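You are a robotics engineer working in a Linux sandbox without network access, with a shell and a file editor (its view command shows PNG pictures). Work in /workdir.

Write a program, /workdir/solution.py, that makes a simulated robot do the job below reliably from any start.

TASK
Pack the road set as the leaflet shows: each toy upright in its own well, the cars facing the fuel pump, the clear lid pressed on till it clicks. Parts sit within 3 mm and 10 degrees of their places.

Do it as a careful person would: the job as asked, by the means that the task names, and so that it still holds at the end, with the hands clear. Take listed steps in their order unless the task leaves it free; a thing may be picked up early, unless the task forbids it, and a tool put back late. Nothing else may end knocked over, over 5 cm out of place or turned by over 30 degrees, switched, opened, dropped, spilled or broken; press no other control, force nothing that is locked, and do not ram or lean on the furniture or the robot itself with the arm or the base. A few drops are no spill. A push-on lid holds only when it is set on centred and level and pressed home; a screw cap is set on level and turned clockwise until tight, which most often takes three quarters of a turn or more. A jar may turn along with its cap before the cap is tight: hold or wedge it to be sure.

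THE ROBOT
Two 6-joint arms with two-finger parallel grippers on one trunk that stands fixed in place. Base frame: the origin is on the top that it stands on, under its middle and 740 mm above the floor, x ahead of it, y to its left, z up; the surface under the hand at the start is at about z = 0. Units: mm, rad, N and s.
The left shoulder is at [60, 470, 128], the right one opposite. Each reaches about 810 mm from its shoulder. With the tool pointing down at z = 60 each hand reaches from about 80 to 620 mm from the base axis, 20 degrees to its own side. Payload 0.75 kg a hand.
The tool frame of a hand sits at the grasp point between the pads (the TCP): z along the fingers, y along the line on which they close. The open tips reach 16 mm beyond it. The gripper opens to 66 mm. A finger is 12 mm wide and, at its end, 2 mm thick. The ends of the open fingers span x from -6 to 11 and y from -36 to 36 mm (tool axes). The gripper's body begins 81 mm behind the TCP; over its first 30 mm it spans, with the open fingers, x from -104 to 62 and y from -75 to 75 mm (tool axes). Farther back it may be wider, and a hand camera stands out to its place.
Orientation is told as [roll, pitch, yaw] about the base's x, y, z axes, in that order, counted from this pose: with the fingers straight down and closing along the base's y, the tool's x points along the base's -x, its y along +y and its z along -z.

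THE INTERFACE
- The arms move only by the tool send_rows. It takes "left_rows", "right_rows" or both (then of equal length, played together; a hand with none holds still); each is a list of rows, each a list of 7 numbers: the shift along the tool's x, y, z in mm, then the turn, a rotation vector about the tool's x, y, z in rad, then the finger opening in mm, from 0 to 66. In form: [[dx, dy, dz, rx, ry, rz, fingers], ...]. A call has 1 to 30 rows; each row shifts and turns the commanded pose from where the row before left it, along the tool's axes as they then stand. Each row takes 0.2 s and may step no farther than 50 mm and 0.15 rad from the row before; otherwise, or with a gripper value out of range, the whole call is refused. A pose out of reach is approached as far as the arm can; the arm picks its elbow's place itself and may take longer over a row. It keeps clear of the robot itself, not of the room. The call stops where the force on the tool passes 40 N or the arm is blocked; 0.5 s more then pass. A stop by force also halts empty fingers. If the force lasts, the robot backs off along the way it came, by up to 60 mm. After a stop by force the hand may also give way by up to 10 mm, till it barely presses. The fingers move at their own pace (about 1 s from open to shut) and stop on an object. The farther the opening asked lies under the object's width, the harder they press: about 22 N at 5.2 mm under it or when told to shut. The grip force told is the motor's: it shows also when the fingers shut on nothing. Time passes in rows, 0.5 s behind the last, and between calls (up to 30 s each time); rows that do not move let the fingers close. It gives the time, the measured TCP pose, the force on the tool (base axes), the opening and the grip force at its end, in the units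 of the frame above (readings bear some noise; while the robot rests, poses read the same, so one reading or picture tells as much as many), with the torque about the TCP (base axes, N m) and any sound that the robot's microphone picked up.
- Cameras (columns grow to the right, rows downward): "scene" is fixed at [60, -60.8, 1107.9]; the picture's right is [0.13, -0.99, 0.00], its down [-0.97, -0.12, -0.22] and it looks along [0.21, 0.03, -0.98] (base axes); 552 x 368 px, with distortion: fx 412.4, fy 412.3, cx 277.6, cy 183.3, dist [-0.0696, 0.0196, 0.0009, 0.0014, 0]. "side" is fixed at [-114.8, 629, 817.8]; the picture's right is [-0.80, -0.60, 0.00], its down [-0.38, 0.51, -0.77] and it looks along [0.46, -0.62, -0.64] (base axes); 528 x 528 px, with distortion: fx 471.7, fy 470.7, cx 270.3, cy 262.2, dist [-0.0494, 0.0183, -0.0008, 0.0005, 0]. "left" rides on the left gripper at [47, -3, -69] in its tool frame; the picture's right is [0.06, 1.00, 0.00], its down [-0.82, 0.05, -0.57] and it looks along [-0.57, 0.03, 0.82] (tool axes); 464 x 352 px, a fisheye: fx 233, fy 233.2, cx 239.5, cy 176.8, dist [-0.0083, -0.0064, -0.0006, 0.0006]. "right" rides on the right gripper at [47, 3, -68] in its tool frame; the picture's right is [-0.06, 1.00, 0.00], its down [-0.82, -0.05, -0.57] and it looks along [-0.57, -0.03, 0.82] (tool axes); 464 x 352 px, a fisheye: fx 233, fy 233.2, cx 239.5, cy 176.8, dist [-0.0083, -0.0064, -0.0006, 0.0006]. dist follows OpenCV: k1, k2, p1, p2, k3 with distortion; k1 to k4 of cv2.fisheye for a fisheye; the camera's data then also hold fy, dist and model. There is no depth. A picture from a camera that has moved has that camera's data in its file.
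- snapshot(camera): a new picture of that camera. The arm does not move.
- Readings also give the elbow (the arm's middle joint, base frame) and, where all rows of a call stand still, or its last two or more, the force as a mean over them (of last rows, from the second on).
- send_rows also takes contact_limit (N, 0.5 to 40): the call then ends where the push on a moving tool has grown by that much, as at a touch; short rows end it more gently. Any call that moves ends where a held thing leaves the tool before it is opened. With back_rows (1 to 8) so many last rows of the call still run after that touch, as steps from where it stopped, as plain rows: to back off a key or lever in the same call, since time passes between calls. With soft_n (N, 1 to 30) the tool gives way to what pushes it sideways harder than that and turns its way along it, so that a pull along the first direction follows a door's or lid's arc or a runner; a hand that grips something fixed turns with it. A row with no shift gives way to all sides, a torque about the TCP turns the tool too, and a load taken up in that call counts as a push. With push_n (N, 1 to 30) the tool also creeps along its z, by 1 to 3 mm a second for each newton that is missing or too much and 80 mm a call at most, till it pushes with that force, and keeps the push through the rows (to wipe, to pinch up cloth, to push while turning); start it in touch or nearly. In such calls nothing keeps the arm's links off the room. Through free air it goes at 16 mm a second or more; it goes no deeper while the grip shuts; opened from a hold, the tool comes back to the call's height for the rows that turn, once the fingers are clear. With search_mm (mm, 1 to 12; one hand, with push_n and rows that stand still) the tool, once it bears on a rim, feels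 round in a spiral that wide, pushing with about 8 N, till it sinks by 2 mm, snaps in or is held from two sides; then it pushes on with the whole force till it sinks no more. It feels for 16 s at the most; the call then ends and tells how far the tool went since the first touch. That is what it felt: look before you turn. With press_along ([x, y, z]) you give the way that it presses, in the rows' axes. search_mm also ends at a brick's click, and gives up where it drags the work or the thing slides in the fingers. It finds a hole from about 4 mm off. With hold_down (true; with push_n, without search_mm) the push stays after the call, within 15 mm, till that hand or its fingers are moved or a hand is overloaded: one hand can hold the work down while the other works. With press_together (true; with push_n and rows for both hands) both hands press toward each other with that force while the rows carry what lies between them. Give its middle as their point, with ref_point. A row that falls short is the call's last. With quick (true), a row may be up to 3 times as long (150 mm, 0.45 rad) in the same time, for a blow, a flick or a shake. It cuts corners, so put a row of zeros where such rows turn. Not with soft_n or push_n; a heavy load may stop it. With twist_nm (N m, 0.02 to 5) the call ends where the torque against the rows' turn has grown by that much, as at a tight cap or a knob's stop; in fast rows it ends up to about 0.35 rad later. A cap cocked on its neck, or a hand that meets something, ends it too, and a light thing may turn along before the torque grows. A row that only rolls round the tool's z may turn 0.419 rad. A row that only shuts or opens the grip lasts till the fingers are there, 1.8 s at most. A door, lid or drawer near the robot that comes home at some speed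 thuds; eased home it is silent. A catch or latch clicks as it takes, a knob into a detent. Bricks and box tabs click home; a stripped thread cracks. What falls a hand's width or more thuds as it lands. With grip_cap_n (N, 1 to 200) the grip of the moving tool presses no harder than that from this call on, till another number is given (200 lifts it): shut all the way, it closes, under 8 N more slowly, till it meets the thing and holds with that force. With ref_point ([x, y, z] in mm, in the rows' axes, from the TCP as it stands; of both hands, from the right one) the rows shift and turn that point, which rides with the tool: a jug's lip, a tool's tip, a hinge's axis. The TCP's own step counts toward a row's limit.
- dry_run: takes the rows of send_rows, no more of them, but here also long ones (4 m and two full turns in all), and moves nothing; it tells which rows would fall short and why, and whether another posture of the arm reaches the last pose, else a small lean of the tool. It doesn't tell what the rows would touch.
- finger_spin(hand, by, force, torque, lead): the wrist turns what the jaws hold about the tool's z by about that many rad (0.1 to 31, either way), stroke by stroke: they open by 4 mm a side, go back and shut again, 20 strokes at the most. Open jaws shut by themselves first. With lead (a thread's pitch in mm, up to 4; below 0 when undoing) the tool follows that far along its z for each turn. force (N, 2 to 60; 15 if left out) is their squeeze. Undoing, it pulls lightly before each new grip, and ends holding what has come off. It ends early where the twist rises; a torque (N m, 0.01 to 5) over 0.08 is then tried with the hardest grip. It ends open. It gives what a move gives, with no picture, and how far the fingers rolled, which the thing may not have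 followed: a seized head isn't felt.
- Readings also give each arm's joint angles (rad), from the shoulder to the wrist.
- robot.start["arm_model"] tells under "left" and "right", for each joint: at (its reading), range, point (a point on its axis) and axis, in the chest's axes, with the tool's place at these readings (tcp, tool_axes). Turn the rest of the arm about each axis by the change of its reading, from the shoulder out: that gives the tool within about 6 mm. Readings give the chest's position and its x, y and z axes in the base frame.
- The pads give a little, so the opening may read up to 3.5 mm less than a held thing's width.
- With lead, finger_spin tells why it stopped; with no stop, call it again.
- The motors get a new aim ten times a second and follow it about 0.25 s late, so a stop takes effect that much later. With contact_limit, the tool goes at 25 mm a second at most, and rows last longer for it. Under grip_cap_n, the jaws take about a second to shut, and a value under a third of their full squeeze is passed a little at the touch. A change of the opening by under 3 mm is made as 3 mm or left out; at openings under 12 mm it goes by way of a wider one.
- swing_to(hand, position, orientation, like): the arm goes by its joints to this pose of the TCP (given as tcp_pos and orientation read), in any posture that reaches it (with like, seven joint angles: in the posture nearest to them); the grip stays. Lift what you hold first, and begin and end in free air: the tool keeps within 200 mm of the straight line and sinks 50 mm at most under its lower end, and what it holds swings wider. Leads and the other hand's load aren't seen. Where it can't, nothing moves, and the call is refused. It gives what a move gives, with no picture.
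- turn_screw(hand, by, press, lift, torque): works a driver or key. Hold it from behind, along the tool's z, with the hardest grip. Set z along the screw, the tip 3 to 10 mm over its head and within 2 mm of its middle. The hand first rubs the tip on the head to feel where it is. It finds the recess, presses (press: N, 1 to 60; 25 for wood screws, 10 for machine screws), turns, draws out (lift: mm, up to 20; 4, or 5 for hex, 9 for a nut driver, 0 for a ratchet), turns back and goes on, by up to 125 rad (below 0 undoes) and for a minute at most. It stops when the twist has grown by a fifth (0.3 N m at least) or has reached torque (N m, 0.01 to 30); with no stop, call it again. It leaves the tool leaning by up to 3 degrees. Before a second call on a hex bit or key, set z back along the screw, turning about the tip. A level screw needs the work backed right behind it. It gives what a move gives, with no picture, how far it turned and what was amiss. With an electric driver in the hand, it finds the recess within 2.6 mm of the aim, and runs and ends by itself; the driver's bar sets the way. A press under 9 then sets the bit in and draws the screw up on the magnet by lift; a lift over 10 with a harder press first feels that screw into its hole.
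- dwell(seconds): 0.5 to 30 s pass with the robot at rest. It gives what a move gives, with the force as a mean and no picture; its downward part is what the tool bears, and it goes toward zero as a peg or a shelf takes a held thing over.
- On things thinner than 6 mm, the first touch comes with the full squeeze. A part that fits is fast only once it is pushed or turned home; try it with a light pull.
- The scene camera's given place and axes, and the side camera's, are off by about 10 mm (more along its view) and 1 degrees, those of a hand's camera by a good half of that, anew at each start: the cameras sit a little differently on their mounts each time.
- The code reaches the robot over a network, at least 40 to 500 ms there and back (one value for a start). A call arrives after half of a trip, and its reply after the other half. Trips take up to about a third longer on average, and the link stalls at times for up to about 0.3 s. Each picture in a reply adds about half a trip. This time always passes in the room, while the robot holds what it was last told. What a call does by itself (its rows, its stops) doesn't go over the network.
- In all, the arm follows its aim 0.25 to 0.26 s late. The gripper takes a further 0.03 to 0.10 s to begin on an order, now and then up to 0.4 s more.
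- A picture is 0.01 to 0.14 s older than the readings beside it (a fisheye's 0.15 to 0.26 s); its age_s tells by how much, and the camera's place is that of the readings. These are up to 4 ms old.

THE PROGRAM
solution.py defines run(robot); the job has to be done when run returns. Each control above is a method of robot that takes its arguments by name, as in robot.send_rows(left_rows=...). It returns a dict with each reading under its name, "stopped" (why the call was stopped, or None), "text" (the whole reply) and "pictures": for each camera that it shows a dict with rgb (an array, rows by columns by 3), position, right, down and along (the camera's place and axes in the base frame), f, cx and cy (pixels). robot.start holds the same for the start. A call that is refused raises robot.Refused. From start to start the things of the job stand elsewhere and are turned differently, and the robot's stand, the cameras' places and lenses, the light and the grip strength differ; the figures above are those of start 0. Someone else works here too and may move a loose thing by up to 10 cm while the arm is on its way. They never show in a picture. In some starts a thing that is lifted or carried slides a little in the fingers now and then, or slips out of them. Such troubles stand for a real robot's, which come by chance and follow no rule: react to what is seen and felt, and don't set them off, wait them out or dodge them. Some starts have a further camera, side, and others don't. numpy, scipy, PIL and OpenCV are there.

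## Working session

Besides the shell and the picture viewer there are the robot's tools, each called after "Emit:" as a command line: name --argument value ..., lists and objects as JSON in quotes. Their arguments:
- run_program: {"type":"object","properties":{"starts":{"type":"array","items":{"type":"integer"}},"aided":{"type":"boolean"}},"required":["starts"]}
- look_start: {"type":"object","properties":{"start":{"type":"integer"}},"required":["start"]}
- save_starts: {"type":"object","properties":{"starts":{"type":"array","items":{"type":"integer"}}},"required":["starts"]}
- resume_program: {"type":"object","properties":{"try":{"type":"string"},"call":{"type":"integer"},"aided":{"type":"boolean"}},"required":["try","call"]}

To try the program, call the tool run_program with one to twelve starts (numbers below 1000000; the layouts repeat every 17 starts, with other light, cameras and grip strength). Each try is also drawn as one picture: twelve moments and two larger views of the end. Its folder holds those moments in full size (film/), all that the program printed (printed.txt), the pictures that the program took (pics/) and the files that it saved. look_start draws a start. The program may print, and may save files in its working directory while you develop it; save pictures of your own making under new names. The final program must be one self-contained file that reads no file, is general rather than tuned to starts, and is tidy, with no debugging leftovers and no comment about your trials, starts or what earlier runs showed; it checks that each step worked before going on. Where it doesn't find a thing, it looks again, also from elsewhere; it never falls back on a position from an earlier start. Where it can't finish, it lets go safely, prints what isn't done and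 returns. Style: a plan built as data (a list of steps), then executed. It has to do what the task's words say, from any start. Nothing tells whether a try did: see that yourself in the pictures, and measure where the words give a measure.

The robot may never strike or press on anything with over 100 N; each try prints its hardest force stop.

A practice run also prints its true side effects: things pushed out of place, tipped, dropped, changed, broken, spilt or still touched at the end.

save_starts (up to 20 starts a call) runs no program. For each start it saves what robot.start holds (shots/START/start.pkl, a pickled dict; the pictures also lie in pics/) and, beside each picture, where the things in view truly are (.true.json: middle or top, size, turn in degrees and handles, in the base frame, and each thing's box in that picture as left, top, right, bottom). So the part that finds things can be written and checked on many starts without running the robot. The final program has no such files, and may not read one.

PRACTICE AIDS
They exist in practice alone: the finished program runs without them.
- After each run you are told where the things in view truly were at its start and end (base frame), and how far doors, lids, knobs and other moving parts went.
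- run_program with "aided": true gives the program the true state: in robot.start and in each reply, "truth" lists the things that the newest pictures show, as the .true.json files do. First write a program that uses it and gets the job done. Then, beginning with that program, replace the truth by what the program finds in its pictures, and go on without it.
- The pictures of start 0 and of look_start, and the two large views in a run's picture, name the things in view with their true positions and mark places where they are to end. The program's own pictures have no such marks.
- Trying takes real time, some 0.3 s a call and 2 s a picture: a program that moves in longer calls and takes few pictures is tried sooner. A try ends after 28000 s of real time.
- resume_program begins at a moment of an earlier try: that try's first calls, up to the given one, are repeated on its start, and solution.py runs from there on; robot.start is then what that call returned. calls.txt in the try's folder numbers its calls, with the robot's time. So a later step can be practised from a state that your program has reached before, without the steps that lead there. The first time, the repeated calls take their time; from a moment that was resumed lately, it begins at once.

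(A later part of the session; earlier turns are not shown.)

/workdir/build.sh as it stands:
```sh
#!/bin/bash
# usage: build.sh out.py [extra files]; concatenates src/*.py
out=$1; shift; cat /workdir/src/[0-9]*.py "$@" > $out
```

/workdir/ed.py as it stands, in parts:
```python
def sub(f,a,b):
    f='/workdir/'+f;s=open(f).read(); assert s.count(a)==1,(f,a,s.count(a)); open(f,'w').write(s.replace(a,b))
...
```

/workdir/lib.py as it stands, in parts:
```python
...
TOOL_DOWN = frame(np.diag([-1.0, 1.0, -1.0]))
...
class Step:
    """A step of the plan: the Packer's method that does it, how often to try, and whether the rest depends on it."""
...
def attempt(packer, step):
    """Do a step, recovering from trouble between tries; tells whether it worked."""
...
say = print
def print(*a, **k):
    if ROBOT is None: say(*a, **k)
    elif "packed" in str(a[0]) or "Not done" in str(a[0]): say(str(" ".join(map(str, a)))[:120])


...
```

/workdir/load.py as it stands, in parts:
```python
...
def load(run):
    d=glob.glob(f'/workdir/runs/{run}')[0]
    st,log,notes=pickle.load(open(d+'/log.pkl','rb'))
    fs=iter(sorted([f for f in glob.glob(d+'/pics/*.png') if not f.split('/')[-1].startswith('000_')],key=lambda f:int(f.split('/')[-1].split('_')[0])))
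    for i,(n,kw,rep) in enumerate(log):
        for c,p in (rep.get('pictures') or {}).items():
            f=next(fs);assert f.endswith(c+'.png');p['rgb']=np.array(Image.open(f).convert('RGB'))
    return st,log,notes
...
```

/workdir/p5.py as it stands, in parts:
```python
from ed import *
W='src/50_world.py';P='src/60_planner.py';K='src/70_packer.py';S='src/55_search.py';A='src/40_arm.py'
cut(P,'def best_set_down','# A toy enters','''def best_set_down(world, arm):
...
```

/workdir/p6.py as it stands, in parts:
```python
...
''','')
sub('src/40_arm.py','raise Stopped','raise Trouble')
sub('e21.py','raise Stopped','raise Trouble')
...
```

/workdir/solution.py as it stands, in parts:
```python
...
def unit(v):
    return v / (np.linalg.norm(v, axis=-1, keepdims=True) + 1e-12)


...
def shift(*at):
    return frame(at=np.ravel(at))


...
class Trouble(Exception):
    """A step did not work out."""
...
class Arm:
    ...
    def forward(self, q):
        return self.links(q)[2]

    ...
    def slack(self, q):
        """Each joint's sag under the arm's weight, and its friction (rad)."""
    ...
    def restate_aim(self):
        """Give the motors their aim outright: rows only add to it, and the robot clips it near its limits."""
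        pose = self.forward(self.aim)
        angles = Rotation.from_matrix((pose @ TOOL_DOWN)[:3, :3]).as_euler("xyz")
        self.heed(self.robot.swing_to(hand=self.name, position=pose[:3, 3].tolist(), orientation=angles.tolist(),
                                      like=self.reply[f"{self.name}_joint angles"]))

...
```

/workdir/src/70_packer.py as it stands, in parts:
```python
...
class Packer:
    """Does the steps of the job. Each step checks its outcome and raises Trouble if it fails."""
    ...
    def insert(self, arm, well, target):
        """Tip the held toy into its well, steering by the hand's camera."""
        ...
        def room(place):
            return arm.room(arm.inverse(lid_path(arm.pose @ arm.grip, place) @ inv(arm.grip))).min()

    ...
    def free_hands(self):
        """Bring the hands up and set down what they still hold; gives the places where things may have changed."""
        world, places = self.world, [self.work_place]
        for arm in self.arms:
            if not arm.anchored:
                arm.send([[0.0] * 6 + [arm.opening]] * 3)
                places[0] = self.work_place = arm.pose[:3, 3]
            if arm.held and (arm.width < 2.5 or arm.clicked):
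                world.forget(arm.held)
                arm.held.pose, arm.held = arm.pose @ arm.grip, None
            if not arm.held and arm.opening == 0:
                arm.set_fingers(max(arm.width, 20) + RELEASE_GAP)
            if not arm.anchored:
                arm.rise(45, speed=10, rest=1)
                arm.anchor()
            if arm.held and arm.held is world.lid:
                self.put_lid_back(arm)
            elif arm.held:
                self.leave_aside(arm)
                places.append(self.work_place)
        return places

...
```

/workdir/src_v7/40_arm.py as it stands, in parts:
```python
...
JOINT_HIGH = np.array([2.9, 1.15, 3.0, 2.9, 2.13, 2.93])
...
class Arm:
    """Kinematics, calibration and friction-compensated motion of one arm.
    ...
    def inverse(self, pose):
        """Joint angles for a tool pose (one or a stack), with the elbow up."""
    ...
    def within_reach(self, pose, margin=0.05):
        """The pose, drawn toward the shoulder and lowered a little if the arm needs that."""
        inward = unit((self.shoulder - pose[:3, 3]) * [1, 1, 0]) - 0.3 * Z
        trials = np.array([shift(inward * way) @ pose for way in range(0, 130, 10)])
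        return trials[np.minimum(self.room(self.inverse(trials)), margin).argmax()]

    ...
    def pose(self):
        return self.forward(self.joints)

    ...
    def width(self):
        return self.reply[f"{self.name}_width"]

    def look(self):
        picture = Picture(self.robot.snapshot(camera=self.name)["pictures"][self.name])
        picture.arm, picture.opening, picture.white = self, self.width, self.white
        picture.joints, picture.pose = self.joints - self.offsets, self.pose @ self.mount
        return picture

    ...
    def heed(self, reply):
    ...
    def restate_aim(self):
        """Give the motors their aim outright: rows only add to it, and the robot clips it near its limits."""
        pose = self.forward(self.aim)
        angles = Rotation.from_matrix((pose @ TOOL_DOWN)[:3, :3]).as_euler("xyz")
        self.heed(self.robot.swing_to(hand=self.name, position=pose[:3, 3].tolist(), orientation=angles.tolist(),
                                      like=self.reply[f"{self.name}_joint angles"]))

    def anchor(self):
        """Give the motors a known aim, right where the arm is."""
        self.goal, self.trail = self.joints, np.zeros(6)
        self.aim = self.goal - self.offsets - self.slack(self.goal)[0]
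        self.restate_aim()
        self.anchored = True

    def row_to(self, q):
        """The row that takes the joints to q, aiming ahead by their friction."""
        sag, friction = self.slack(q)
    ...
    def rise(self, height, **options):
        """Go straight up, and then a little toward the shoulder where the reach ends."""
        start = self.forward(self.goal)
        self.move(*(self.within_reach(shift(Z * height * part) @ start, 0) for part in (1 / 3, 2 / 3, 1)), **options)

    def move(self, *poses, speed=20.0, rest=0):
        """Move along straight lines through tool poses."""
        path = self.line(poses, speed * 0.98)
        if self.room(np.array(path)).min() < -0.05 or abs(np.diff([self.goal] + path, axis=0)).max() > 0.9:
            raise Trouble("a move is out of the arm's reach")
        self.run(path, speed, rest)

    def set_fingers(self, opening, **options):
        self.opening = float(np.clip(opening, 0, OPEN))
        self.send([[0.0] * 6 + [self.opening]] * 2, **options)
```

```bash
cd /workdir && export OMP_NUM_THREADS=1 && python - <<'EOF'
from ed import *
sub('src/40_arm.py','''        angles = Rotation.from_matrix((pose @ TOOL_DOWN)[:3, :3]).as_euler("xyz")
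        self.heed(self.robot.swing_to(hand=self.name, position=pose[:3, 3].tolist(), orientation=angles.tolist(),
                                      like=self.reply[f"{self.name}_joint angles"]))

    def anchor(self):
        """Give the motors a known aim, right where the arm is."""
        self.goal, self.trail = self.joints, np.zeros(6)
''','''        angles = Rotation.from_matrix((pose @ TOOL_DOWN)[:3, :3]).as_euler("xyz")
        posture = np.insert(self.aim * [-self.side, 1, 1, -self.side, 1, -self.side], 2, 0.0)
        self.heed(self.robot.swing_to(hand=self.name, position=pose[:3, 3].tolist(), orientation=angles.tolist(),
                                      like=posture.tolist()))

    def anchor(self):
        """Give the motors a known aim: right where the arm is, or drawn in if it is stretched too far.

        Under rows a straight elbow could fold either way; the swing bends it the usual way."""
        self.goal, self.trail = self.joints, np.zeros(6)
        if self.room(self.goal) < -0.05:
            self.goal = self.inverse(self.within_reach(self.pose))
''')
sub('src/70_packer.py','''                arm.rise(45, speed=10, rest=1)
                arm.anchor()
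''','''                with suppress(Trouble):
                    arm.rise(45, speed=10, rest=1)
                arm.anchor()
''')
EOF
./build.sh lib.py dev.py && python - <<'EOF'
import pickle,glob,numpy as np
from lib import *
np.set_printoptions(precision=3,suppress=True,linewidth=220)
# sign convention of the joint readings against the model, over whole runs
for run in ['020_start1001','020_start336','020_start264']:
    st,log,notes=pickle.load(open(f'runs/{run}/log.pkl','rb'))
    class R: start=st
    for h in('left','right'):
        a=Arm(R,h);E=[];Q=[]
        for n,kw,r in log:
            if f'{h}_joint angles' in r:
                a.reply=r;q=a.joints
                E.append(np.insert(q*[-a.side,1,1,-a.side,1,-a.side],2,0)-r[f'{h}_joint angles']);Q.append(q)
        print(run,h,'max err',abs(np.array(E)).max(0),'q range',np.min(Q,0),np.max(Q,0))
for n in (457,1703,1737,90015,1783):
    st=pickle.load(open(f'shots/{n}/start.pkl','rb'))
    class R: start=st
    a=Arm(R,'left');p=a.within_reach(a.pose);print(n,a.joints,a.room(a.joints).round(2),'->',a.inverse(p),p[:3,3])
EOF
cat > e22.py <<'EOF'


def experiment(robot):
    packer = Packer(robot)
    say(attempt(packer, Step("clear the view", Packer.clear_the_view)), [n[2]["text"] for n in robot.notes if n[1] == "trouble"])
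    for n, kw, r in robot.log:
        if "left_rows" in kw or kw.get("hand") == "left":
            say(n, r["left_tcp_pos"], r["left_joint angles"], r["stopped"])
EOF
./build.sh solution.py dev.py e22.py
```

```text
020_start1001 left max err [0.003 0.004 0.    0.006 0.003 0.005 0.003] q range [-1.444 -0.512  0.35  -0.683  0.841 -2.555] [0.157 0.798 2.232 0.692 2.018 2.33 ]
020_start1001 right max err [0.003 0.004 0.    0.005 0.005 0.004 0.006] q range [-0.212 -0.516  0.657 -1.01   0.456 -2.774] [1.936 0.935 2.555 1.191 1.929 2.793]
020_start336 left max err [0.004 0.003 0.    0.004 0.003 0.003 0.005] q range [-1.445 -0.513  0.63  -0.77   0.745 -2.432] [0.163 0.921 2.23  0.714 1.833 2.706]
020_start336 right max err [0.003 0.004 0.    0.006 0.006 0.005 0.007] q range [-0.228 -0.51   0.641 -0.698  0.396 -2.732] [1.479 0.901 2.403 0.977 1.949 2.646]
020_start264 left max err [0.002 0.002 0.    0.003 0.003 0.003 0.004] q range [-1.438 -0.513  0.916 -0.61   0.753 -2.634] [0.159 0.7   2.234 0.692 1.816 2.301]
020_start264 right max err [0.003 0.003 0.    0.005 0.003 0.004 0.005] q range [-0.224 -0.513  0.631 -0.747  0.528 -2.871] [1.792 0.855 2.544 0.644 1.799 2.74 ]
457 [-1.125  0.87   0.196  0.001  2.088 -1.118] -0.35 -> [-1.125  0.605  0.716  0.001  1.833 -1.118] [279.063  11.86  214.99 ]
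1703 [-1.125  0.837  0.266 -0.001  2.048 -1.119] -0.28 -> [-1.125  0.604  0.721 -0.001  1.826 -1.119] [278.992  11.053 214.5  ]
1737 [-1.125  0.834  0.283 -0.001  2.045 -1.118] -0.27 -> [-1.125  0.609  0.724 -0.001  1.83  -1.118] [278.777  11.946 211.3  ]
90015 [-1.116  0.721  0.495 -0.001  1.949 -1.11 ] -0.05 -> [-1.116  0.631  0.67  -0.001  1.864 -1.109] [283.213  12.186 215.3  ]
1783 [-1.11   0.649  0.627 -0.     1.891 -1.101] 0.08 -> [-1.11   0.649  0.627 -0.     1.891 -1.101] [287.2  12.6 218.4]
```

Emit:
run_program --starts '[457,1703,1737]' --aided true

```text
start 457: the program ran to its end; ended at 29 s after 15 calls; force stops 0; side effects: none; picture: runs/026_start457/film.png
truly, at the start (base frame, mm): road set base middle [386.0, 39.0, 20.0], turned -93.0 degrees; traffic cone middle [454.0, -180.0, 31.0], turned -102.0 degrees; traffic cone middle [375.0, -444.0, 22.0], turned -92.0 degrees; traffic cone middle [456.0, -256.0, 31.0], turned 165.0 degrees; traffic cone middle [402.0, -266.0, 31.0], turned -89.0 degrees; stop sign middle [358.0, -149.0, 37.0], turned 34.0 degrees; arrow sign middle [363.0, -240.0, 37.0], turned -174.0 degrees; road barrier middle [304.0, -200.0, 28.0], turned -96.0 degrees; toy drum middle [476.0, -413.0, 28.0], turned -96.0 degrees; road barrier middle [333.0, -327.0, 28.0], turned 72.0 degrees; toy drum middle [390.0, -317.0, 28.0], turned -98.0 degrees; traffic light middle [493.0, -327.0, 39.0], turned -83.0 degrees; little red car middle [121.0, 33.0, 15.0], turned -92.0 degrees; little blue car middle [50.0, -318.0, 15.0], turned 99.0 degrees; little green car middle [229.0, -10.0, 24.0], turned -162.0 degrees; fuel pump middle [143.0, -263.0, 8.0], turned -92.0 degrees
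truly, at the end (base frame, mm): road set base middle [386.0, 39.0, 20.0], turned -93.0 degrees; traffic cone middle [454.0, -180.0, 31.0], turned -102.0 degrees; traffic cone middle [375.0, -444.0, 22.0], turned -92.0 degrees; traffic cone middle [456.0, -256.0, 31.0], turned 165.0 degrees; traffic cone middle [402.0, -266.0, 31.0], turned -89.0 degrees; stop sign middle [358.0, -149.0, 37.0], turned 34.0 degrees; arrow sign middle [363.0, -240.0, 37.0], turned -174.0 degrees; road barrier middle [304.0, -200.0, 28.0], turned -96.0 degrees; toy drum middle [476.0, -413.0, 28.0], turned -96.0 degrees; road barrier middle [333.0, -327.0, 28.0], turned 72.0 degrees; toy drum middle [390.0, -317.0, 28.0], turned -98.0 degrees; traffic light middle [493.0, -327.0, 39.0], turned -83.0 degrees; little red car middle [121.0, 33.0, 15.0], turned -92.0 degrees; little blue car middle [50.0, -318.0, 15.0], turned 99.0 degrees; little green car middle [229.0, -10.0, 24.0], turned -162.0 degrees; fuel pump middle [143.0, -263.0, 8.0], turned -92.0 degrees
True ['the left arm was stopped: stopped in row 22 (left hand): the arm was blocked; the commanded pose is now the measured one']
swing_to [284.5, 0.7, 224.2] [1.124, 0.941, 0.0, 0.038, 0.002, 2.194, 1.117] None
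send_rows [283.4, 4.1, 224.6] [1.124, 0.941, 0.0, 0.037, 0.0, 2.213, 1.117] None
send_rows [374.1, 71.7, 266.3] [0.902, 0.862, 0.0, 0.033, 0.003, 2.213, 0.901] stopped in row 22 (left hand): the arm was blocked; the commanded pose is now the measured one
send_rows [374.1, 71.7, 266.1] [0.902, 0.862, 0.0, 0.033, 0.003, 2.213, 0.901] None
swing_to [371.0, 75.5, 271.9] [0.902, 0.831, 0.0, 0.075, 0.003, 2.213, 0.901] None
swing_to [371.0, 75.4, 272.0] [0.902, 0.831, 0.0, 0.073, 0.003, 2.213, 0.901] None
send_rows [371.0, 75.4, 272.0] [0.902, 0.831, 0.0, 0.072, 0.003, 2.213, 0.901] None
send_rows [260.7, 501.3, 270.2] [-0.154, -0.506, 0.0, 1.908, 0.0, 1.738, -0.152] None
swing_to [259.4, 500.9, 269.8] [-0.155, -0.511, 0.0, 1.911, 0.0, 1.737, -0.152] None

start 1703: the program ran to its end; ended at 45 s after 22 calls; force stops 0; side effects: none; picture: runs/026_start1703/film.png
truly, at the start (base frame, mm): road set base middle [354.0, 20.0, 20.0], turned -90.0 degrees; traffic cone middle [473.0, -164.0, 31.0], turned -140.0 degrees; traffic cone middle [454.0, -248.0, 31.0], turned -93.0 degrees; traffic cone middle [420.0, -425.0, 31.0], turned 152.0 degrees; traffic cone middle [387.0, -358.0, 31.0], turned 16.0 degrees; stop sign middle [394.0, -166.0, 37.0], turned -57.0 degrees; arrow sign middle [413.0, -286.0, 37.0], turned -12.0 degrees; road barrier middle [459.0, -209.0, 28.0], turned -179.0 degrees; toy drum middle [532.0, -248.0, 13.0], turned -90.0 degrees; road barrier middle [304.0, -295.0, 28.0], turned -84.0 degrees; toy drum middle [494.0, -454.0, 13.0], turned 0.0 degrees; traffic light middle [496.0, -325.0, 39.0], turned 129.0 degrees; little red car middle [209.0, -113.0, 24.0], turned -37.0 degrees; little blue car middle [122.0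, -44.0, 15.0], turned -154.0 degrees; little green car middle [205.0, -34.0, 24.0], turned 159.0 degrees; fuel pump middle [127.0, -186.0, 11.0], turned 13.0 degrees
truly, at the end (base frame, mm): road set base middle [354.0, 20.0, 20.0], turned -90.0 degrees; traffic cone middle [473.0, -164.0, 31.0], turned -140.0 degrees; traffic cone middle [454.0, -248.0, 31.0], turned -93.0 degrees; traffic cone middle [420.0, -425.0, 31.0], turned 152.0 degrees; traffic cone middle [387.0, -358.0, 31.0], turned 16.0 degrees; stop sign middle [394.0, -166.0, 37.0], turned -57.0 degrees; arrow sign middle [413.0, -286.0, 37.0], turned -12.0 degrees; road barrier middle [459.0, -209.0, 28.0], turned -179.0 degrees; toy drum middle [532.0, -248.0, 13.0], turned -90.0 degrees; road barrier middle [304.0, -295.0, 28.0], turned -84.0 degrees; toy drum middle [494.0, -454.0, 13.0], turned 0.0 degrees; traffic light middle [496.0, -325.0, 39.0], turned 129.0 degrees; little red car middle [209.0, -113.0, 24.0], turned -37.0 degrees; little blue car middle [122.0, -44.0, 15.0], turned -154.0 degrees; little green car middle [205.0, -34.0, 24.0], turned 159.0 degrees; fuel pump middle [127.0, -186.0, 11.0], turned 13.0 degrees
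True ['the left arm was stopped: stopped in row 22 (left hand): the arm was blocked; the commanded pose is now the measured one', 'the left arm was stopped: stopped in row 18 (left hand): the arm was blocked; the commanded pose is now the measured one']
swing_to [282.4, 2.4, 224.5] [1.126, 0.941, 0.0, 0.037, 0.003, 2.208, 1.117] None
send_rows [282.5, 2.4, 224.5] [1.126, 0.941, 0.0, 0.037, 0.003, 2.208, 1.117] None
send_rows [376.9, 75.0, 271.3] [0.894, 0.857, 0.0, 0.021, 0.005, 2.217, 0.894] stopped in row 22 (left hand): the arm was blocked; the commanded pose is now the measured one
send_rows [376.9, 75.0, 271.2] [0.894, 0.857, 0.0, 0.021, 0.005, 2.217, 0.894] None
swing_to [375.5, 76.4, 277.3] [0.894, 0.815, 0.0, 0.086, 0.005, 2.19, 0.895] None
swing_to [375.6, 76.3, 277.4] [0.894, 0.817, 0.0, 0.082, 0.005, 2.19, 0.895] None
send_rows [375.6, 76.3, 277.4] [0.894, 0.817, 0.0, 0.082, 0.005, 2.19, 0.895] None
send_rows [426.6, 128.5, 289.0] [0.75, 0.808, 0.0, 0.054, 0.002, 2.203, 0.759] stopped in row 18 (left hand): the arm was blocked; the commanded pose is now the measured one
send_rows [424.5, 130.4, 293.2] [0.75, 0.803, 0.0, 0.044, 0.002, 2.213, 0.757] None
swing_to [421.5, 133.3, 300.8] [0.75, 0.777, 0.0, 0.065, 0.002, 2.213, 0.759] None
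swing_to [419.8, 134.3, 293.1] [0.75, 0.771, 0.0, 0.11, 0.002, 2.217, 0.759] None
send_rows [419.4, 134.7, 293.2] [0.75, 0.768, 0.0, 0.117, 0.002, 2.217, 0.759] None
send_rows [260.8, 500.8, 269.7] [-0.154, -0.503, 0.0, 1.908, 0.002, 1.74, -0.15] None
swing_to [260.6, 500.8, 269.8] [-0.154, -0.504, 0.0, 1.908, 0.002, 1.74, -0.15] None

start 1737: the program ran to its end; ended at 15 s after 8 calls; force stops 0; side effects: none; picture: runs/026_start1737/film.png
truly, at the start (base frame, mm): road set base middle [354.0, 20.0, 20.0], turned -90.0 degrees; traffic cone middle [473.0, -164.0, 31.0], turned -140.0 degrees; traffic cone middle [454.0, -248.0, 31.0], turned -93.0 degrees; traffic cone middle [420.0, -425.0, 31.0], turned 152.0 degrees; traffic cone middle [387.0, -358.0, 31.0], turned 16.0 degrees; stop sign middle [394.0, -166.0, 37.0], turned -57.0 degrees; arrow sign middle [413.0, -286.0, 37.0], turned -12.0 degrees; road barrier middle [459.0, -209.0, 28.0], turned -179.0 degrees; toy drum middle [532.0, -248.0, 13.0], turned -90.0 degrees; road barrier middle [304.0, -295.0, 28.0], turned -84.0 degrees; toy drum middle [494.0, -454.0, 13.0], turned 0.0 degrees; traffic light middle [496.0, -325.0, 39.0], turned 129.0 degrees; little red car middle [209.0, -113.0, 24.0], turned -37.0 degrees; little blue car middle [122.0, -44.0, 15.0], turned -154.0 degrees; little green car middle [205.0, -34.0, 24.0], turned 159.0 degrees; fuel pump middle [127.0, -186.0, 11.0], turned 13.0 degrees
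truly, at the end (base frame, mm): road set base middle [354.0, 20.0, 20.0], turned -90.0 degrees; traffic cone middle [473.0, -164.0, 31.0], turned -140.0 degrees; traffic cone middle [454.0, -248.0, 31.0], turned -93.0 degrees; traffic cone middle [420.0, -425.0, 31.0], turned 152.0 degrees; traffic cone middle [387.0, -358.0, 31.0], turned 16.0 degrees; stop sign middle [394.0, -166.0, 37.0], turned -57.0 degrees; arrow sign middle [413.0, -286.0, 37.0], turned -12.0 degrees; road barrier middle [459.0, -209.0, 28.0], turned -179.0 degrees; toy drum middle [532.0, -248.0, 13.0], turned -90.0 degrees; road barrier middle [304.0, -295.0, 28.0], turned -84.0 degrees; toy drum middle [494.0, -454.0, 13.0], turned 0.0 degrees; traffic light middle [496.0, -325.0, 39.0], turned 129.0 degrees; little red car middle [209.0, -113.0, 24.0], turned -37.0 degrees; little blue car middle [122.0, -44.0, 15.0], turned -154.0 degrees; little green car middle [205.0, -34.0, 24.0], turned 159.0 degrees; fuel pump middle [127.0, -186.0, 11.0], turned 13.0 degrees
True []
swing_to [279.3, 10.1, 206.5] [1.126, 0.628, 0.0, 0.703, 0.002, 1.843, 1.121] None
send_rows [274.1, 20.6, 243.6] [1.126, 0.606, 0.0, 0.614, 0.0, 1.939, 1.121] None
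send_rows [259.3, 502.2, 269.8] [-0.157, -0.508, 0.0, 1.909, -0.002, 1.74, -0.154] None
swing_to [259.2, 502.3, 269.6] [-0.157, -0.508, 0.0, 1.911, -0.003, 1.74, -0.154] None
```

```bash
cd /workdir && export OMP_NUM_THREADS=1 && python - <<'EOF'
import pickle,numpy as np
st,log,notes=pickle.load(open('runs/026_start457/log.pkl','rb'))
t=0
for i,(n,kw,r) in enumerate(log,1):
    if kw.get('hand')=='left' or 'left_rows' in kw:
        print(i,n,{k:np.round(v,3).tolist() for k,v in kw.items() if k not in('hand','left_rows')},len(kw.get('left_rows',[])),'dt',round(r['time']-t,1))
        print('   ',[l for l in r['text'].split('\n') if not l.startswith(('right','left_w','left_g','left_c','chest','time'))])
    t=r['time']
EOF
cat > e23.py <<'EOF'


def experiment(robot):
    packer = Packer(robot)
    arm = packer.arms[1]
    def show(tag):
        r = arm.reply
        say(tag, r["time"], r["left_tcp_pos"], r["left_orientation"], r["left_joint angles"], r["stopped"])
    def dry(tag, rows):
        say(tag, robot.dry_run(left_rows=rows)["text"][:300])
    inward = unit((arm.shoulder - arm.pose[:3, 3]) * [1, 1, 0])
    arm.goal = arm.inverse(shift(inward * 120 + Z * 25) @ arm.pose)
    arm.aim = arm.goal - arm.slack(arm.goal)[0]
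    say("aim", arm.aim, arm.forward(arm.aim)[:3, 3])
    try:
        arm.restate_aim()
    except Exception as e:
        say("exc", e)
    show("long swing")
    arm.reply = robot.dwell(seconds=1)
    show("dwell")
EOF
./build.sh solution.py dev.py e23.py
```

```text
3 swing_to {'position': [278.602, 12.825, 228.76], 'orientation': [-0.016, -0.008, -0.007], 'like': [1.125, 0.583, 0.0, 0.708, -0.001, 1.833, 1.118]} 0 dt 1.7
    ['left_tcp_pos: [284.5, 0.7, 224.2]', 'left_orientation: [0.028, 0.014, -0.007]', 'left_joint angles: [1.124, 0.941, 0.0, 0.038, 0.002, 2.194, 1.117]', 'left_elbow: [180.0, 220.0, 256.9]']
4 send_rows {} 3 dt 1.5
    ['left_tcp_pos: [283.4, 4.1, 224.6]', 'left_orientation: [0.044, 0.021, -0.007]', 'left_joint angles: [1.124, 0.941, 0.0, 0.037, 0.0, 2.213, 1.117]', 'left_elbow: [180.0, 220.0, 256.9]', "left joints allow a turn about the tool's z of: [4.014, -1.92]"]
7 send_rows {} 22 dt 5.8
    ['left_tcp_pos: [374.1, 71.7, 266.3]', 'left_orientation: [-0.028, -0.019, -0.002]', 'left_joint angles: [0.902, 0.862, 0.0, 0.033, 0.003, 2.213, 0.901]', 'left_elbow: [225.1, 261.1, 278.0]', "left joints allow a turn about the tool's z of: [0.0, 0.0]", 'stops so far: 1', 'stopped in row 22 (left hand): the arm was blocked; the commanded pose is now the measured one']
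8 send_rows {} 3 dt 1.5
    ['left_tcp_pos: [374.1, 71.7, 266.1]', 'left_orientation: [-0.028, -0.019, -0.002]', 'left_mean force: [-1.27, 1.16, -1.91]', 'left_joint angles: [0.902, 0.862, 0.0, 0.033, 0.003, 2.213, 0.901]', 'left_elbow: [225.1, 261.1, 278.0]', "left joints allow a turn about the tool's z of: [0.0, 0.0]", 'stops so far: 1']
9 swing_to {'position': [360.437, 89.015, 272.696], 'orientation': [-0.051, -0.037, -0.001], 'like': [0.902, 0.482, 0.0, 0.727, 0.003, 1.869, 0.9]} 0 dt 1.9
    ['left_tcp_pos: [371.0, 75.5, 271.9]', 'left_orientation: [-0.019, -0.012, -0.002]', 'left_joint angles: [0.902, 0.831, 0.0, 0.075, 0.003, 2.213, 0.901]', 'left_elbow: [222.0, 265.1, 287.0]', 'stops so far: 1']
12 swing_to {'position': [357.243, 92.939, 278.271], 'orientation': [-0.042, -0.03, -0.002], 'like': [0.902, 0.479, 0.0, 0.712, 0.003, 1.899, 0.901]} 0 dt 1.1
    ['left_tcp_pos: [371.0, 75.4, 272.0]', 'left_orientation: [-0.021, -0.014, -0.002]', 'left_joint angles: [0.902, 0.831, 0.0, 0.073, 0.003, 2.213, 0.901]', 'left_elbow: [221.9, 265.0, 286.2]', 'stops so far: 1']
13 send_rows {} 3 dt 1.5
    ['left_tcp_pos: [371.0, 75.4, 272.0]', 'left_orientation: [-0.021, -0.014, -0.002]', 'left_mean force: [1.53, -1.74, 2.36]', 'left_joint angles: [0.902, 0.831, 0.0, 0.072, 0.003, 2.213, 0.901]', 'left_elbow: [221.9, 265.0, 286.2]', "left joints allow a turn about the tool's z of: [3.84, -2.094]", 'stops so far: 1']
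14 send_rows {} 18 dt 4.5
    ['left_tcp_pos: [260.7, 501.3, 270.2]', 'left_orientation: [0.0, -0.004, 0.003]', 'left_joint angles: [-0.154, -0.506, 0.0, 1.908, 0.0, 1.738, -0.152]', 'left_elbow: [-31.8, 456.0, 419.1]', "left joints allow a turn about the tool's z of: [2.793, -3.142]", 'stops so far: 1']
15 swing_to {'position': [258.751, 501.289, 272.541], 'orientation': [0.004, -0.014, 0.001], 'like': [-0.155, -0.518, 0.0, 1.906, -0.002, 1.739, -0.154]} 0 dt 1.1
    ['left_tcp_pos: [259.4, 500.9, 269.8]', 'left_orientation: [0.0, -0.004, 0.003]', 'left_joint angles: [-0.155, -0.511, 0.0, 1.911, 0.0, 1.737, -0.152]', 'left_elbow: [-34.0, 454.9, 419.1]', 'stops so far: 1']
```

Emit:
run_program --starts '[457,1703]' --aided true

```text
start 457: the program ran to its end; ended at 4 s after 2 calls; force stops 0; side effects: none; picture: runs/027_start457/film.png
truly, at the start (base frame, mm): road set base middle [386.0, 39.0, 20.0], turned -93.0 degrees; traffic cone middle [454.0, -180.0, 31.0], turned -102.0 degrees; traffic cone middle [375.0, -444.0, 22.0], turned -92.0 degrees; traffic cone middle [456.0, -256.0, 31.0], turned 165.0 degrees; traffic cone middle [402.0, -266.0, 31.0], turned -89.0 degrees; stop sign middle [358.0, -149.0, 37.0], turned 34.0 degrees; arrow sign middle [363.0, -240.0, 37.0], turned -174.0 degrees; road barrier middle [304.0, -200.0, 28.0], turned -96.0 degrees; toy drum middle [476.0, -413.0, 28.0], turned -96.0 degrees; road barrier middle [333.0, -327.0, 28.0], turned 72.0 degrees; toy drum middle [390.0, -317.0, 28.0], turned -98.0 degrees; traffic light middle [493.0, -327.0, 39.0], turned -83.0 degrees; little red car middle [121.0, 33.0, 15.0], turned -92.0 degrees; little blue car middle [50.0, -318.0, 15.0],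 turned 99.0 degrees; little green car middle [229.0, -10.0, 24.0], turned -162.0 degrees; fuel pump middle [143.0, -263.0, 8.0], turned -92.0 degrees
truly, at the end (base frame, mm): road set base middle [386.0, 39.0, 20.0], turned -93.0 degrees; traffic cone middle [454.0, -180.0, 31.0], turned -102.0 degrees; traffic cone middle [375.0, -444.0, 22.0], turned -92.0 degrees; traffic cone middle [456.0, -256.0, 31.0], turned 165.0 degrees; traffic cone middle [402.0, -266.0, 31.0], turned -89.0 degrees; stop sign middle [358.0, -149.0, 37.0], turned 34.0 degrees; arrow sign middle [363.0, -240.0, 37.0], turned -174.0 degrees; road barrier middle [304.0, -200.0, 28.0], turned -96.0 degrees; toy drum middle [476.0, -413.0, 28.0], turned -96.0 degrees; road barrier middle [333.0, -327.0, 28.0], turned 72.0 degrees; toy drum middle [390.0, -317.0, 28.0], turned -98.0 degrees; traffic light middle [493.0, -327.0, 39.0], turned -83.0 degrees; little red car middle [121.0, 33.0, 15.0], turned -92.0 degrees; little blue car middle [50.0, -318.0, 15.0], turned 99.0 degrees; little green car middle [229.0, -10.0, 24.0], turned -162.0 degrees; fuel pump middle [143.0, -263.0, 8.0], turned -92.0 degrees
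aim [-1.13  0.16  1.27  0.    1.7  -1.12] [235.65 102.64 255.35]
long swing 2.2 [281.6, 6.3, 237.5] [0.021, 0.011, -0.008] [1.124, 0.916, 0.0, 0.037, 0.002, 2.213, 1.117] None
dwell 4.0 [281.6, 6.3, 238.0] [0.019, 0.011, -0.008] [1.124, 0.916, 0.0, 0.037, 0.002, 2.213, 1.117] None

start 1703: the program ran to its end; ended at 5 s after 2 calls; force stops 0; side effects: none; picture: runs/027_start1703/film.png
truly, at the start (base frame, mm): road set base middle [354.0, 20.0, 20.0], turned -90.0 degrees; traffic cone middle [473.0, -164.0, 31.0], turned -140.0 degrees; traffic cone middle [454.0, -248.0, 31.0], turned -93.0 degrees; traffic cone middle [420.0, -425.0, 31.0], turned 152.0 degrees; traffic cone middle [387.0, -358.0, 31.0], turned 16.0 degrees; stop sign middle [394.0, -166.0, 37.0], turned -57.0 degrees; arrow sign middle [413.0, -286.0, 37.0], turned -12.0 degrees; road barrier middle [459.0, -209.0, 28.0], turned -179.0 degrees; toy drum middle [532.0, -248.0, 13.0], turned -90.0 degrees; road barrier middle [304.0, -295.0, 28.0], turned -84.0 degrees; toy drum middle [494.0, -454.0, 13.0], turned 0.0 degrees; traffic light middle [496.0, -325.0, 39.0], turned 129.0 degrees; little red car middle [209.0, -113.0, 24.0], turned -37.0 degrees; little blue car middle [122.0, -44.0, 15.0], turned -154.0 degrees; little green car middle [205.0, -34.0, 24.0], turned 159.0 degrees; fuel pump middle [127.0, -186.0, 11.0], turned 13.0 degrees
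truly, at the end (base frame, mm): road set base middle [354.0, 20.0, 20.0], turned -90.0 degrees; traffic cone middle [473.0, -164.0, 31.0], turned -140.0 degrees; traffic cone middle [454.0, -248.0, 31.0], turned -93.0 degrees; traffic cone middle [420.0, -425.0, 31.0], turned 152.0 degrees; traffic cone middle [387.0, -358.0, 31.0], turned 16.0 degrees; stop sign middle [394.0, -166.0, 37.0], turned -57.0 degrees; arrow sign middle [413.0, -286.0, 37.0], turned -12.0 degrees; road barrier middle [459.0, -209.0, 28.0], turned -179.0 degrees; toy drum middle [532.0, -248.0, 13.0], turned -90.0 degrees; road barrier middle [304.0, -295.0, 28.0], turned -84.0 degrees; toy drum middle [494.0, -454.0, 13.0], turned 0.0 degrees; traffic light middle [496.0, -325.0, 39.0], turned 129.0 degrees; little red car middle [209.0, -113.0, 24.0], turned -37.0 degrees; little blue car middle [122.0, -44.0, 15.0], turned -154.0 degrees; little green car middle [205.0, -34.0, 24.0], turned 159.0 degrees; fuel pump middle [127.0, -186.0, 11.0], turned 13.0 degrees
aim [-1.13  0.16  1.27 -0.    1.69 -1.12] [235.69 101.86 254.89]
long swing 2.2 [281.4, 6.6, 245.2] [0.004, -0.002, -0.007] [1.126, 0.901, 0.0, 0.037, -0.003, 2.206, 1.117] None
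dwell 4.4 [281.5, 6.5, 245.3] [0.004, -0.002, -0.007] [1.126, 0.902, 0.0, 0.035, -0.003, 2.206, 1.117] None
```

```bash
cd /workdir && export OMP_NUM_THREADS=1 && python - <<'EOF'
from ed import *
sub('src/40_arm.py','''        """Give the motors a known aim: right where the arm is, or drawn in if it is stretched too far.

        Under rows a straight elbow could fold either way; the swing bends it the usual way."""
        self.goal, self.trail = self.joints, np.zeros(6)
        if self.room(self.goal) < -0.05:
            self.goal = self.inverse(self.within_reach(self.pose))
''','''        """Give the motors a known aim, right where the arm is."""
        self.goal, self.trail = self.joints, np.zeros(6)
''')
sub('src/40_arm.py','''        posture = np.insert(self.aim * [-self.side, 1, 1, -self.side, 1, -self.side], 2, 0.0)
        self.heed(self.robot.swing_to(hand=self.name, position=pose[:3, 3].tolist(), orientation=angles.tolist(),
                                      like=posture.tolist()))
''','''        self.heed(self.robot.swing_to(hand=self.name, position=pose[:3, 3].tolist(), orientation=angles.tolist(),
                                      like=self.reply[f"{self.name}_joint angles"]))
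''')
EOF
diff src_v7/40_arm.py src/40_arm.py
cat > e23.py <<'EOF'


def experiment(robot):
    packer = Packer(robot)
    arm = packer.arms[1]
    FOLD = np.array([0, -0.5, 1, 0, -0.5, 0]); PITCH = np.eye(6)[4]
    def show(tag):
        r = arm.reply
        say(tag, np.round(r["left_tcp_pos"]), np.array(r["left_joint angles"])[[1, 3, 5]], r["stopped"] or "")
    def go(tag, path, **k):
        try:
            arm.run(path, **k)
        except Trouble as e:
            pass
        show(tag)
    def bend(extra, speed):
        arm.anchor()
        straight = arm.goal + FOLD * (arm.crank - arm.goal[2])
        tipped = straight + PITCH * (2.2 + extra - straight[4])
        go(f" bend {extra} {speed}", [straight, tipped, tipped + 0.6 * FOLD + 0.3 * PITCH, straight + 0.6 * FOLD], speed=speed, rest=1)
        return straight
    def spoil(straight, by):
        arm.anchor()
        go(" out", [straight, straight - PITCH * 0.45], speed=8, rest=1)
        go(" spoil", [straight - PITCH * 0.45 + FOLD * by, straight + FOLD * by], speed=8, rest=1)
    show("start")
    straight = bend(0.1, 10)
    for extra, speed, by in [(0.1, 10, 0.15), (0.2, 10, 0.15), (0.0, 10, 0.15), (0.1, 20, 0.15), (0.2, 20, 0.3), (0.1, 10, 0.3)]:
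        spoil(straight, by)
        bend(extra, speed)
EOF
./build.sh solution.py dev.py e23.py
```

```text
(no output)
```

Emit:
run_program --starts '[457,1703]' --aided true

```text
start 457: the program ran to its end; ended at 85 s after 33 calls; force stops 0; side effects: none; picture: runs/028_start457/film.png
truly, at the start (base frame, mm): road set base middle [386.0, 39.0, 20.0], turned -93.0 degrees; traffic cone middle [454.0, -180.0, 31.0], turned -102.0 degrees; traffic cone middle [375.0, -444.0, 22.0], turned -92.0 degrees; traffic cone middle [456.0, -256.0, 31.0], turned 165.0 degrees; traffic cone middle [402.0, -266.0, 31.0], turned -89.0 degrees; stop sign middle [358.0, -149.0, 37.0], turned 34.0 degrees; arrow sign middle [363.0, -240.0, 37.0], turned -174.0 degrees; road barrier middle [304.0, -200.0, 28.0], turned -96.0 degrees; toy drum middle [476.0, -413.0, 28.0], turned -96.0 degrees; road barrier middle [333.0, -327.0, 28.0], turned 72.0 degrees; toy drum middle [390.0, -317.0, 28.0], turned -98.0 degrees; traffic light middle [493.0, -327.0, 39.0], turned -83.0 degrees; little red car middle [121.0, 33.0, 15.0], turned -92.0 degrees; little blue car middle [50.0, -318.0, 15.0], turned 99.0 degrees; little green car middle [229.0, -10.0, 24.0], turned -162.0 degrees; fuel pump middle [143.0, -263.0, 8.0], turned -92.0 degrees
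truly, at the end (base frame, mm): road set base middle [386.0, 39.0, 20.0], turned -93.0 degrees; traffic cone middle [454.0, -180.0, 31.0], turned -102.0 degrees; traffic cone middle [375.0, -444.0, 22.0], turned -92.0 degrees; traffic cone middle [456.0, -256.0, 31.0], turned 165.0 degrees; traffic cone middle [402.0, -266.0, 31.0], turned -89.0 degrees; stop sign middle [358.0, -149.0, 37.0], turned 34.0 degrees; arrow sign middle [363.0, -240.0, 37.0], turned -174.0 degrees; road barrier middle [304.0, -200.0, 28.0], turned -96.0 degrees; toy drum middle [476.0, -413.0, 28.0], turned -96.0 degrees; road barrier middle [333.0, -327.0, 28.0], turned 72.0 degrees; toy drum middle [390.0, -317.0, 28.0], turned -98.0 degrees; traffic light middle [493.0, -327.0, 39.0], turned -83.0 degrees; little red car middle [121.0, 33.0, 15.0], turned -92.0 degrees; little blue car middle [50.0, -318.0, 15.0], turned 99.0 degrees; little green car middle [229.0, -10.0, 24.0], turned -162.0 degrees; fuel pump middle [143.0, -263.0, 8.0], turned -92.0 degrees
start [288.  -6. 221.] [0.88 0.18 2.09] 
 bend 0.1 10 [269.  32. 220.] [0.78 0.41 2.19] 
 out [327. -86. 235.] [0.84 0.27 1.59] 
 spoil [286.  -4. 227.] [0.78 0.35 2.01] 
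 bend 0.1 10 [268.  34. 224.] [0.77 0.4  2.2 ] 
 out [327. -88. 229.] [0.9  0.17 1.64] 
 spoil [286.  -1. 232.] [0.93 0.04 2.18] 
 bend 0.2 10 [277.  18. 222.] [0.8  0.35 2.14] 
 out [324. -85. 238.] [0.85 0.23 1.62] 
 spoil [285.  -3. 223.] [0.78 0.37 2.01] 
 bend 0.0 10 [274.  19. 217.] [0.56 0.79 1.81] 
 out [328. -88. 228.] [0.9  0.18 1.64] 
 spoil [288.  -3. 222.] [0.78 0.36 2.01] 
 bend 0.1 20 [270.  32. 217.] [0.78 0.41 2.19] 
 out [324. -85. 233.] [0.84 0.29 1.59] 
 spoil [283.   2. 227.] [0.72 0.47 1.96] 
 bend 0.2 20 [270.  29. 223.] [0.79 0.37 2.19] 
 out [328. -87. 225.] [0.84 0.31 1.57] 
 spoil [284.   2. 220.] [0.71 0.52 1.93] 
 bend 0.1 10 [270.  32. 217.] [0.78 0.41 2.18]

start 1703: the program ran to its end; ended at 92 s after 33 calls; force stops 0; side effects: none; picture: runs/028_start1703/film.png
truly, at the start (base frame, mm): road set base middle [354.0, 20.0, 20.0], turned -90.0 degrees; traffic cone middle [473.0, -164.0, 31.0], turned -140.0 degrees; traffic cone middle [454.0, -248.0, 31.0], turned -93.0 degrees; traffic cone middle [420.0, -425.0, 31.0], turned 152.0 degrees; traffic cone middle [387.0, -358.0, 31.0], turned 16.0 degrees; stop sign middle [394.0, -166.0, 37.0], turned -57.0 degrees; arrow sign middle [413.0, -286.0, 37.0], turned -12.0 degrees; road barrier middle [459.0, -209.0, 28.0], turned -179.0 degrees; toy drum middle [532.0, -248.0, 13.0], turned -90.0 degrees; road barrier middle [304.0, -295.0, 28.0], turned -84.0 degrees; toy drum middle [494.0, -454.0, 13.0], turned 0.0 degrees; traffic light middle [496.0, -325.0, 39.0], turned 129.0 degrees; little red car middle [209.0, -113.0, 24.0], turned -37.0 degrees; little blue car middle [122.0, -44.0, 15.0], turned -154.0 degrees; little green car middle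 [205.0, -34.0, 24.0], turned 159.0 degrees; fuel pump middle [127.0, -186.0, 11.0], turned 13.0 degrees
truly, at the end (base frame, mm): road set base middle [354.0, 20.0, 20.0], turned -90.0 degrees; traffic cone middle [473.0, -164.0, 31.0], turned -140.0 degrees; traffic cone middle [454.0, -248.0, 31.0], turned -93.0 degrees; traffic cone middle [420.0, -425.0, 31.0], turned 152.0 degrees; traffic cone middle [387.0, -358.0, 31.0], turned 16.0 degrees; stop sign middle [394.0, -166.0, 37.0], turned -57.0 degrees; arrow sign middle [413.0, -286.0, 37.0], turned -12.0 degrees; road barrier middle [459.0, -209.0, 28.0], turned -179.0 degrees; toy drum middle [532.0, -248.0, 13.0], turned -90.0 degrees; road barrier middle [304.0, -295.0, 28.0], turned -84.0 degrees; toy drum middle [494.0, -454.0, 13.0], turned 0.0 degrees; traffic light middle [496.0, -325.0, 39.0], turned 129.0 degrees; little red car middle [209.0, -113.0, 24.0], turned -37.0 degrees; little blue car middle [122.0, -44.0, 15.0], turned -154.0 degrees; little green car middle [205.0, -34.0, 24.0], turned 159.0 degrees; fuel pump middle [127.0, -186.0, 11.0], turned 13.0 degrees
start [288.  -7. 220.] [0.87 0.19 2.09] 
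 bend 0.1 10 [271.  28. 213.] [0.8  0.38 2.18] 
 out [325. -86. 239.] [0.88 0.18 1.64] 
 spoil [286.  -3. 231.] [0.92 0.05 2.16] 
 bend 0.1 10 [273.  24. 223.] [0.8  0.34 2.18] 
 out [325. -86. 238.] [0.87 0.2  1.63] 
 spoil [287.  -5. 221.] [0.78 0.37 2.  ] 
 bend 0.2 10 [272.  26. 218.] [0.78 0.39 2.16] 
 out [325. -85. 239.] [0.87 0.19 1.64] 
 spoil [286.  -3. 232.] [0.92 0.06 2.16] 
 bend 0.0 10 [274.  20. 221.] [0.54 0.81 1.79] 
 out [328. -88. 231.] [0.9  0.17 1.64] 
 spoil [288.  -4. 222.] [0.91 0.12 2.13] 
 bend 0.1 20 [271.  31. 214.] [0.79 0.41 2.18] 
 out [324. -88. 239.] [0.89 0.16 1.65] 
 spoil [283.  -2. 230.] [0.93 0.04 2.18] 
 bend 0.2 20 [268.  31. 223.] [0.77 0.4  2.19] 
 out [326. -85. 239.] [0.9  0.14 1.66] 
 spoil [285.  -0. 230.] [0.93 0.04 2.18] 
 bend 0.1 10 [268.  36. 228.] [0.74 0.43 2.19]
```

```bash
cd /workdir && export OMP_NUM_THREADS=1 && python - <<'EOF'
from ed import *
sub('src/40_arm.py','''        return self.reply[f"{self.name}_width"]
''','''        return self.reply[f"{self.name}_width"]

    @property
    def stretched(self):
        """Whether the elbow is nearly straight, or folded the wrong way."""
        return self.reply[f"{self.name}_joint angles"][3] < self.crank + 0.1
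''')
sub('src/40_arm.py','''        if self.room(np.array(path)).min() < -0.05 or abs(np.diff([self.goal] + path, axis=0)).max() > 0.9:
''','''        least_room = min(self.room(self.goal) - 0.01, -0.05)
        if self.room(np.array(path)).min() < least_room or abs(np.diff([self.goal] + path, axis=0)).max() > 0.9:
''')
sub('src/40_arm.py','''    def set_fingers(self, opening, **options):
''','''    def bend_elbow(self):
        """Bend a stretched elbow the usual way.

        Rows could fold it either way; with the hand tipped in to the wrist's limit, only the usual bend follows."""
        fold, tip = np.array([[0, -0.5, 1, 0, -0.5, 0], [0, 0, 0, 0, 1, 0]])
        straight = self.goal + fold * (self.crank - self.goal[2])
        tipped = straight + tip * (JOINT_HIGH[4] + 0.17 - straight[4])
        self.run([straight, tipped, tipped + 0.6 * fold + 0.3 * tip, straight + 0.6 * fold], speed=10, rest=1)
        self.anchor()
        if self.stretched:
            raise Trouble(f"the {self.name} elbow would not bend")

    def set_fingers(self, opening, **options):
''')
sub('src/70_packer.py','''            arm.anchor()
            arm.rise(max(240''','''            arm.anchor()
            if arm.stretched:
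                arm.bend_elbow()
            arm.rise(max(240''')
EOF
./final.sh && python lint.py solution.py 120 && python -c "import solution" && rm -rf src_v8 && cp -r src src_v8 && cp solution.py final_029.py
python -c "
for s in [457,1703,1737,619,637,655,673,691,709,727,745,763]: print(s,s%17,end='; ')"
```

```text
undefined []
never given __init__ spacing
never given __init__ mark
2303 lines; long: 0 []
457 15; 1703 3; 1737 3; 619 7; 637 8; 655 9; 673 10; 691 11; 709 12; 727 13; 745 14; 763 15; 
```

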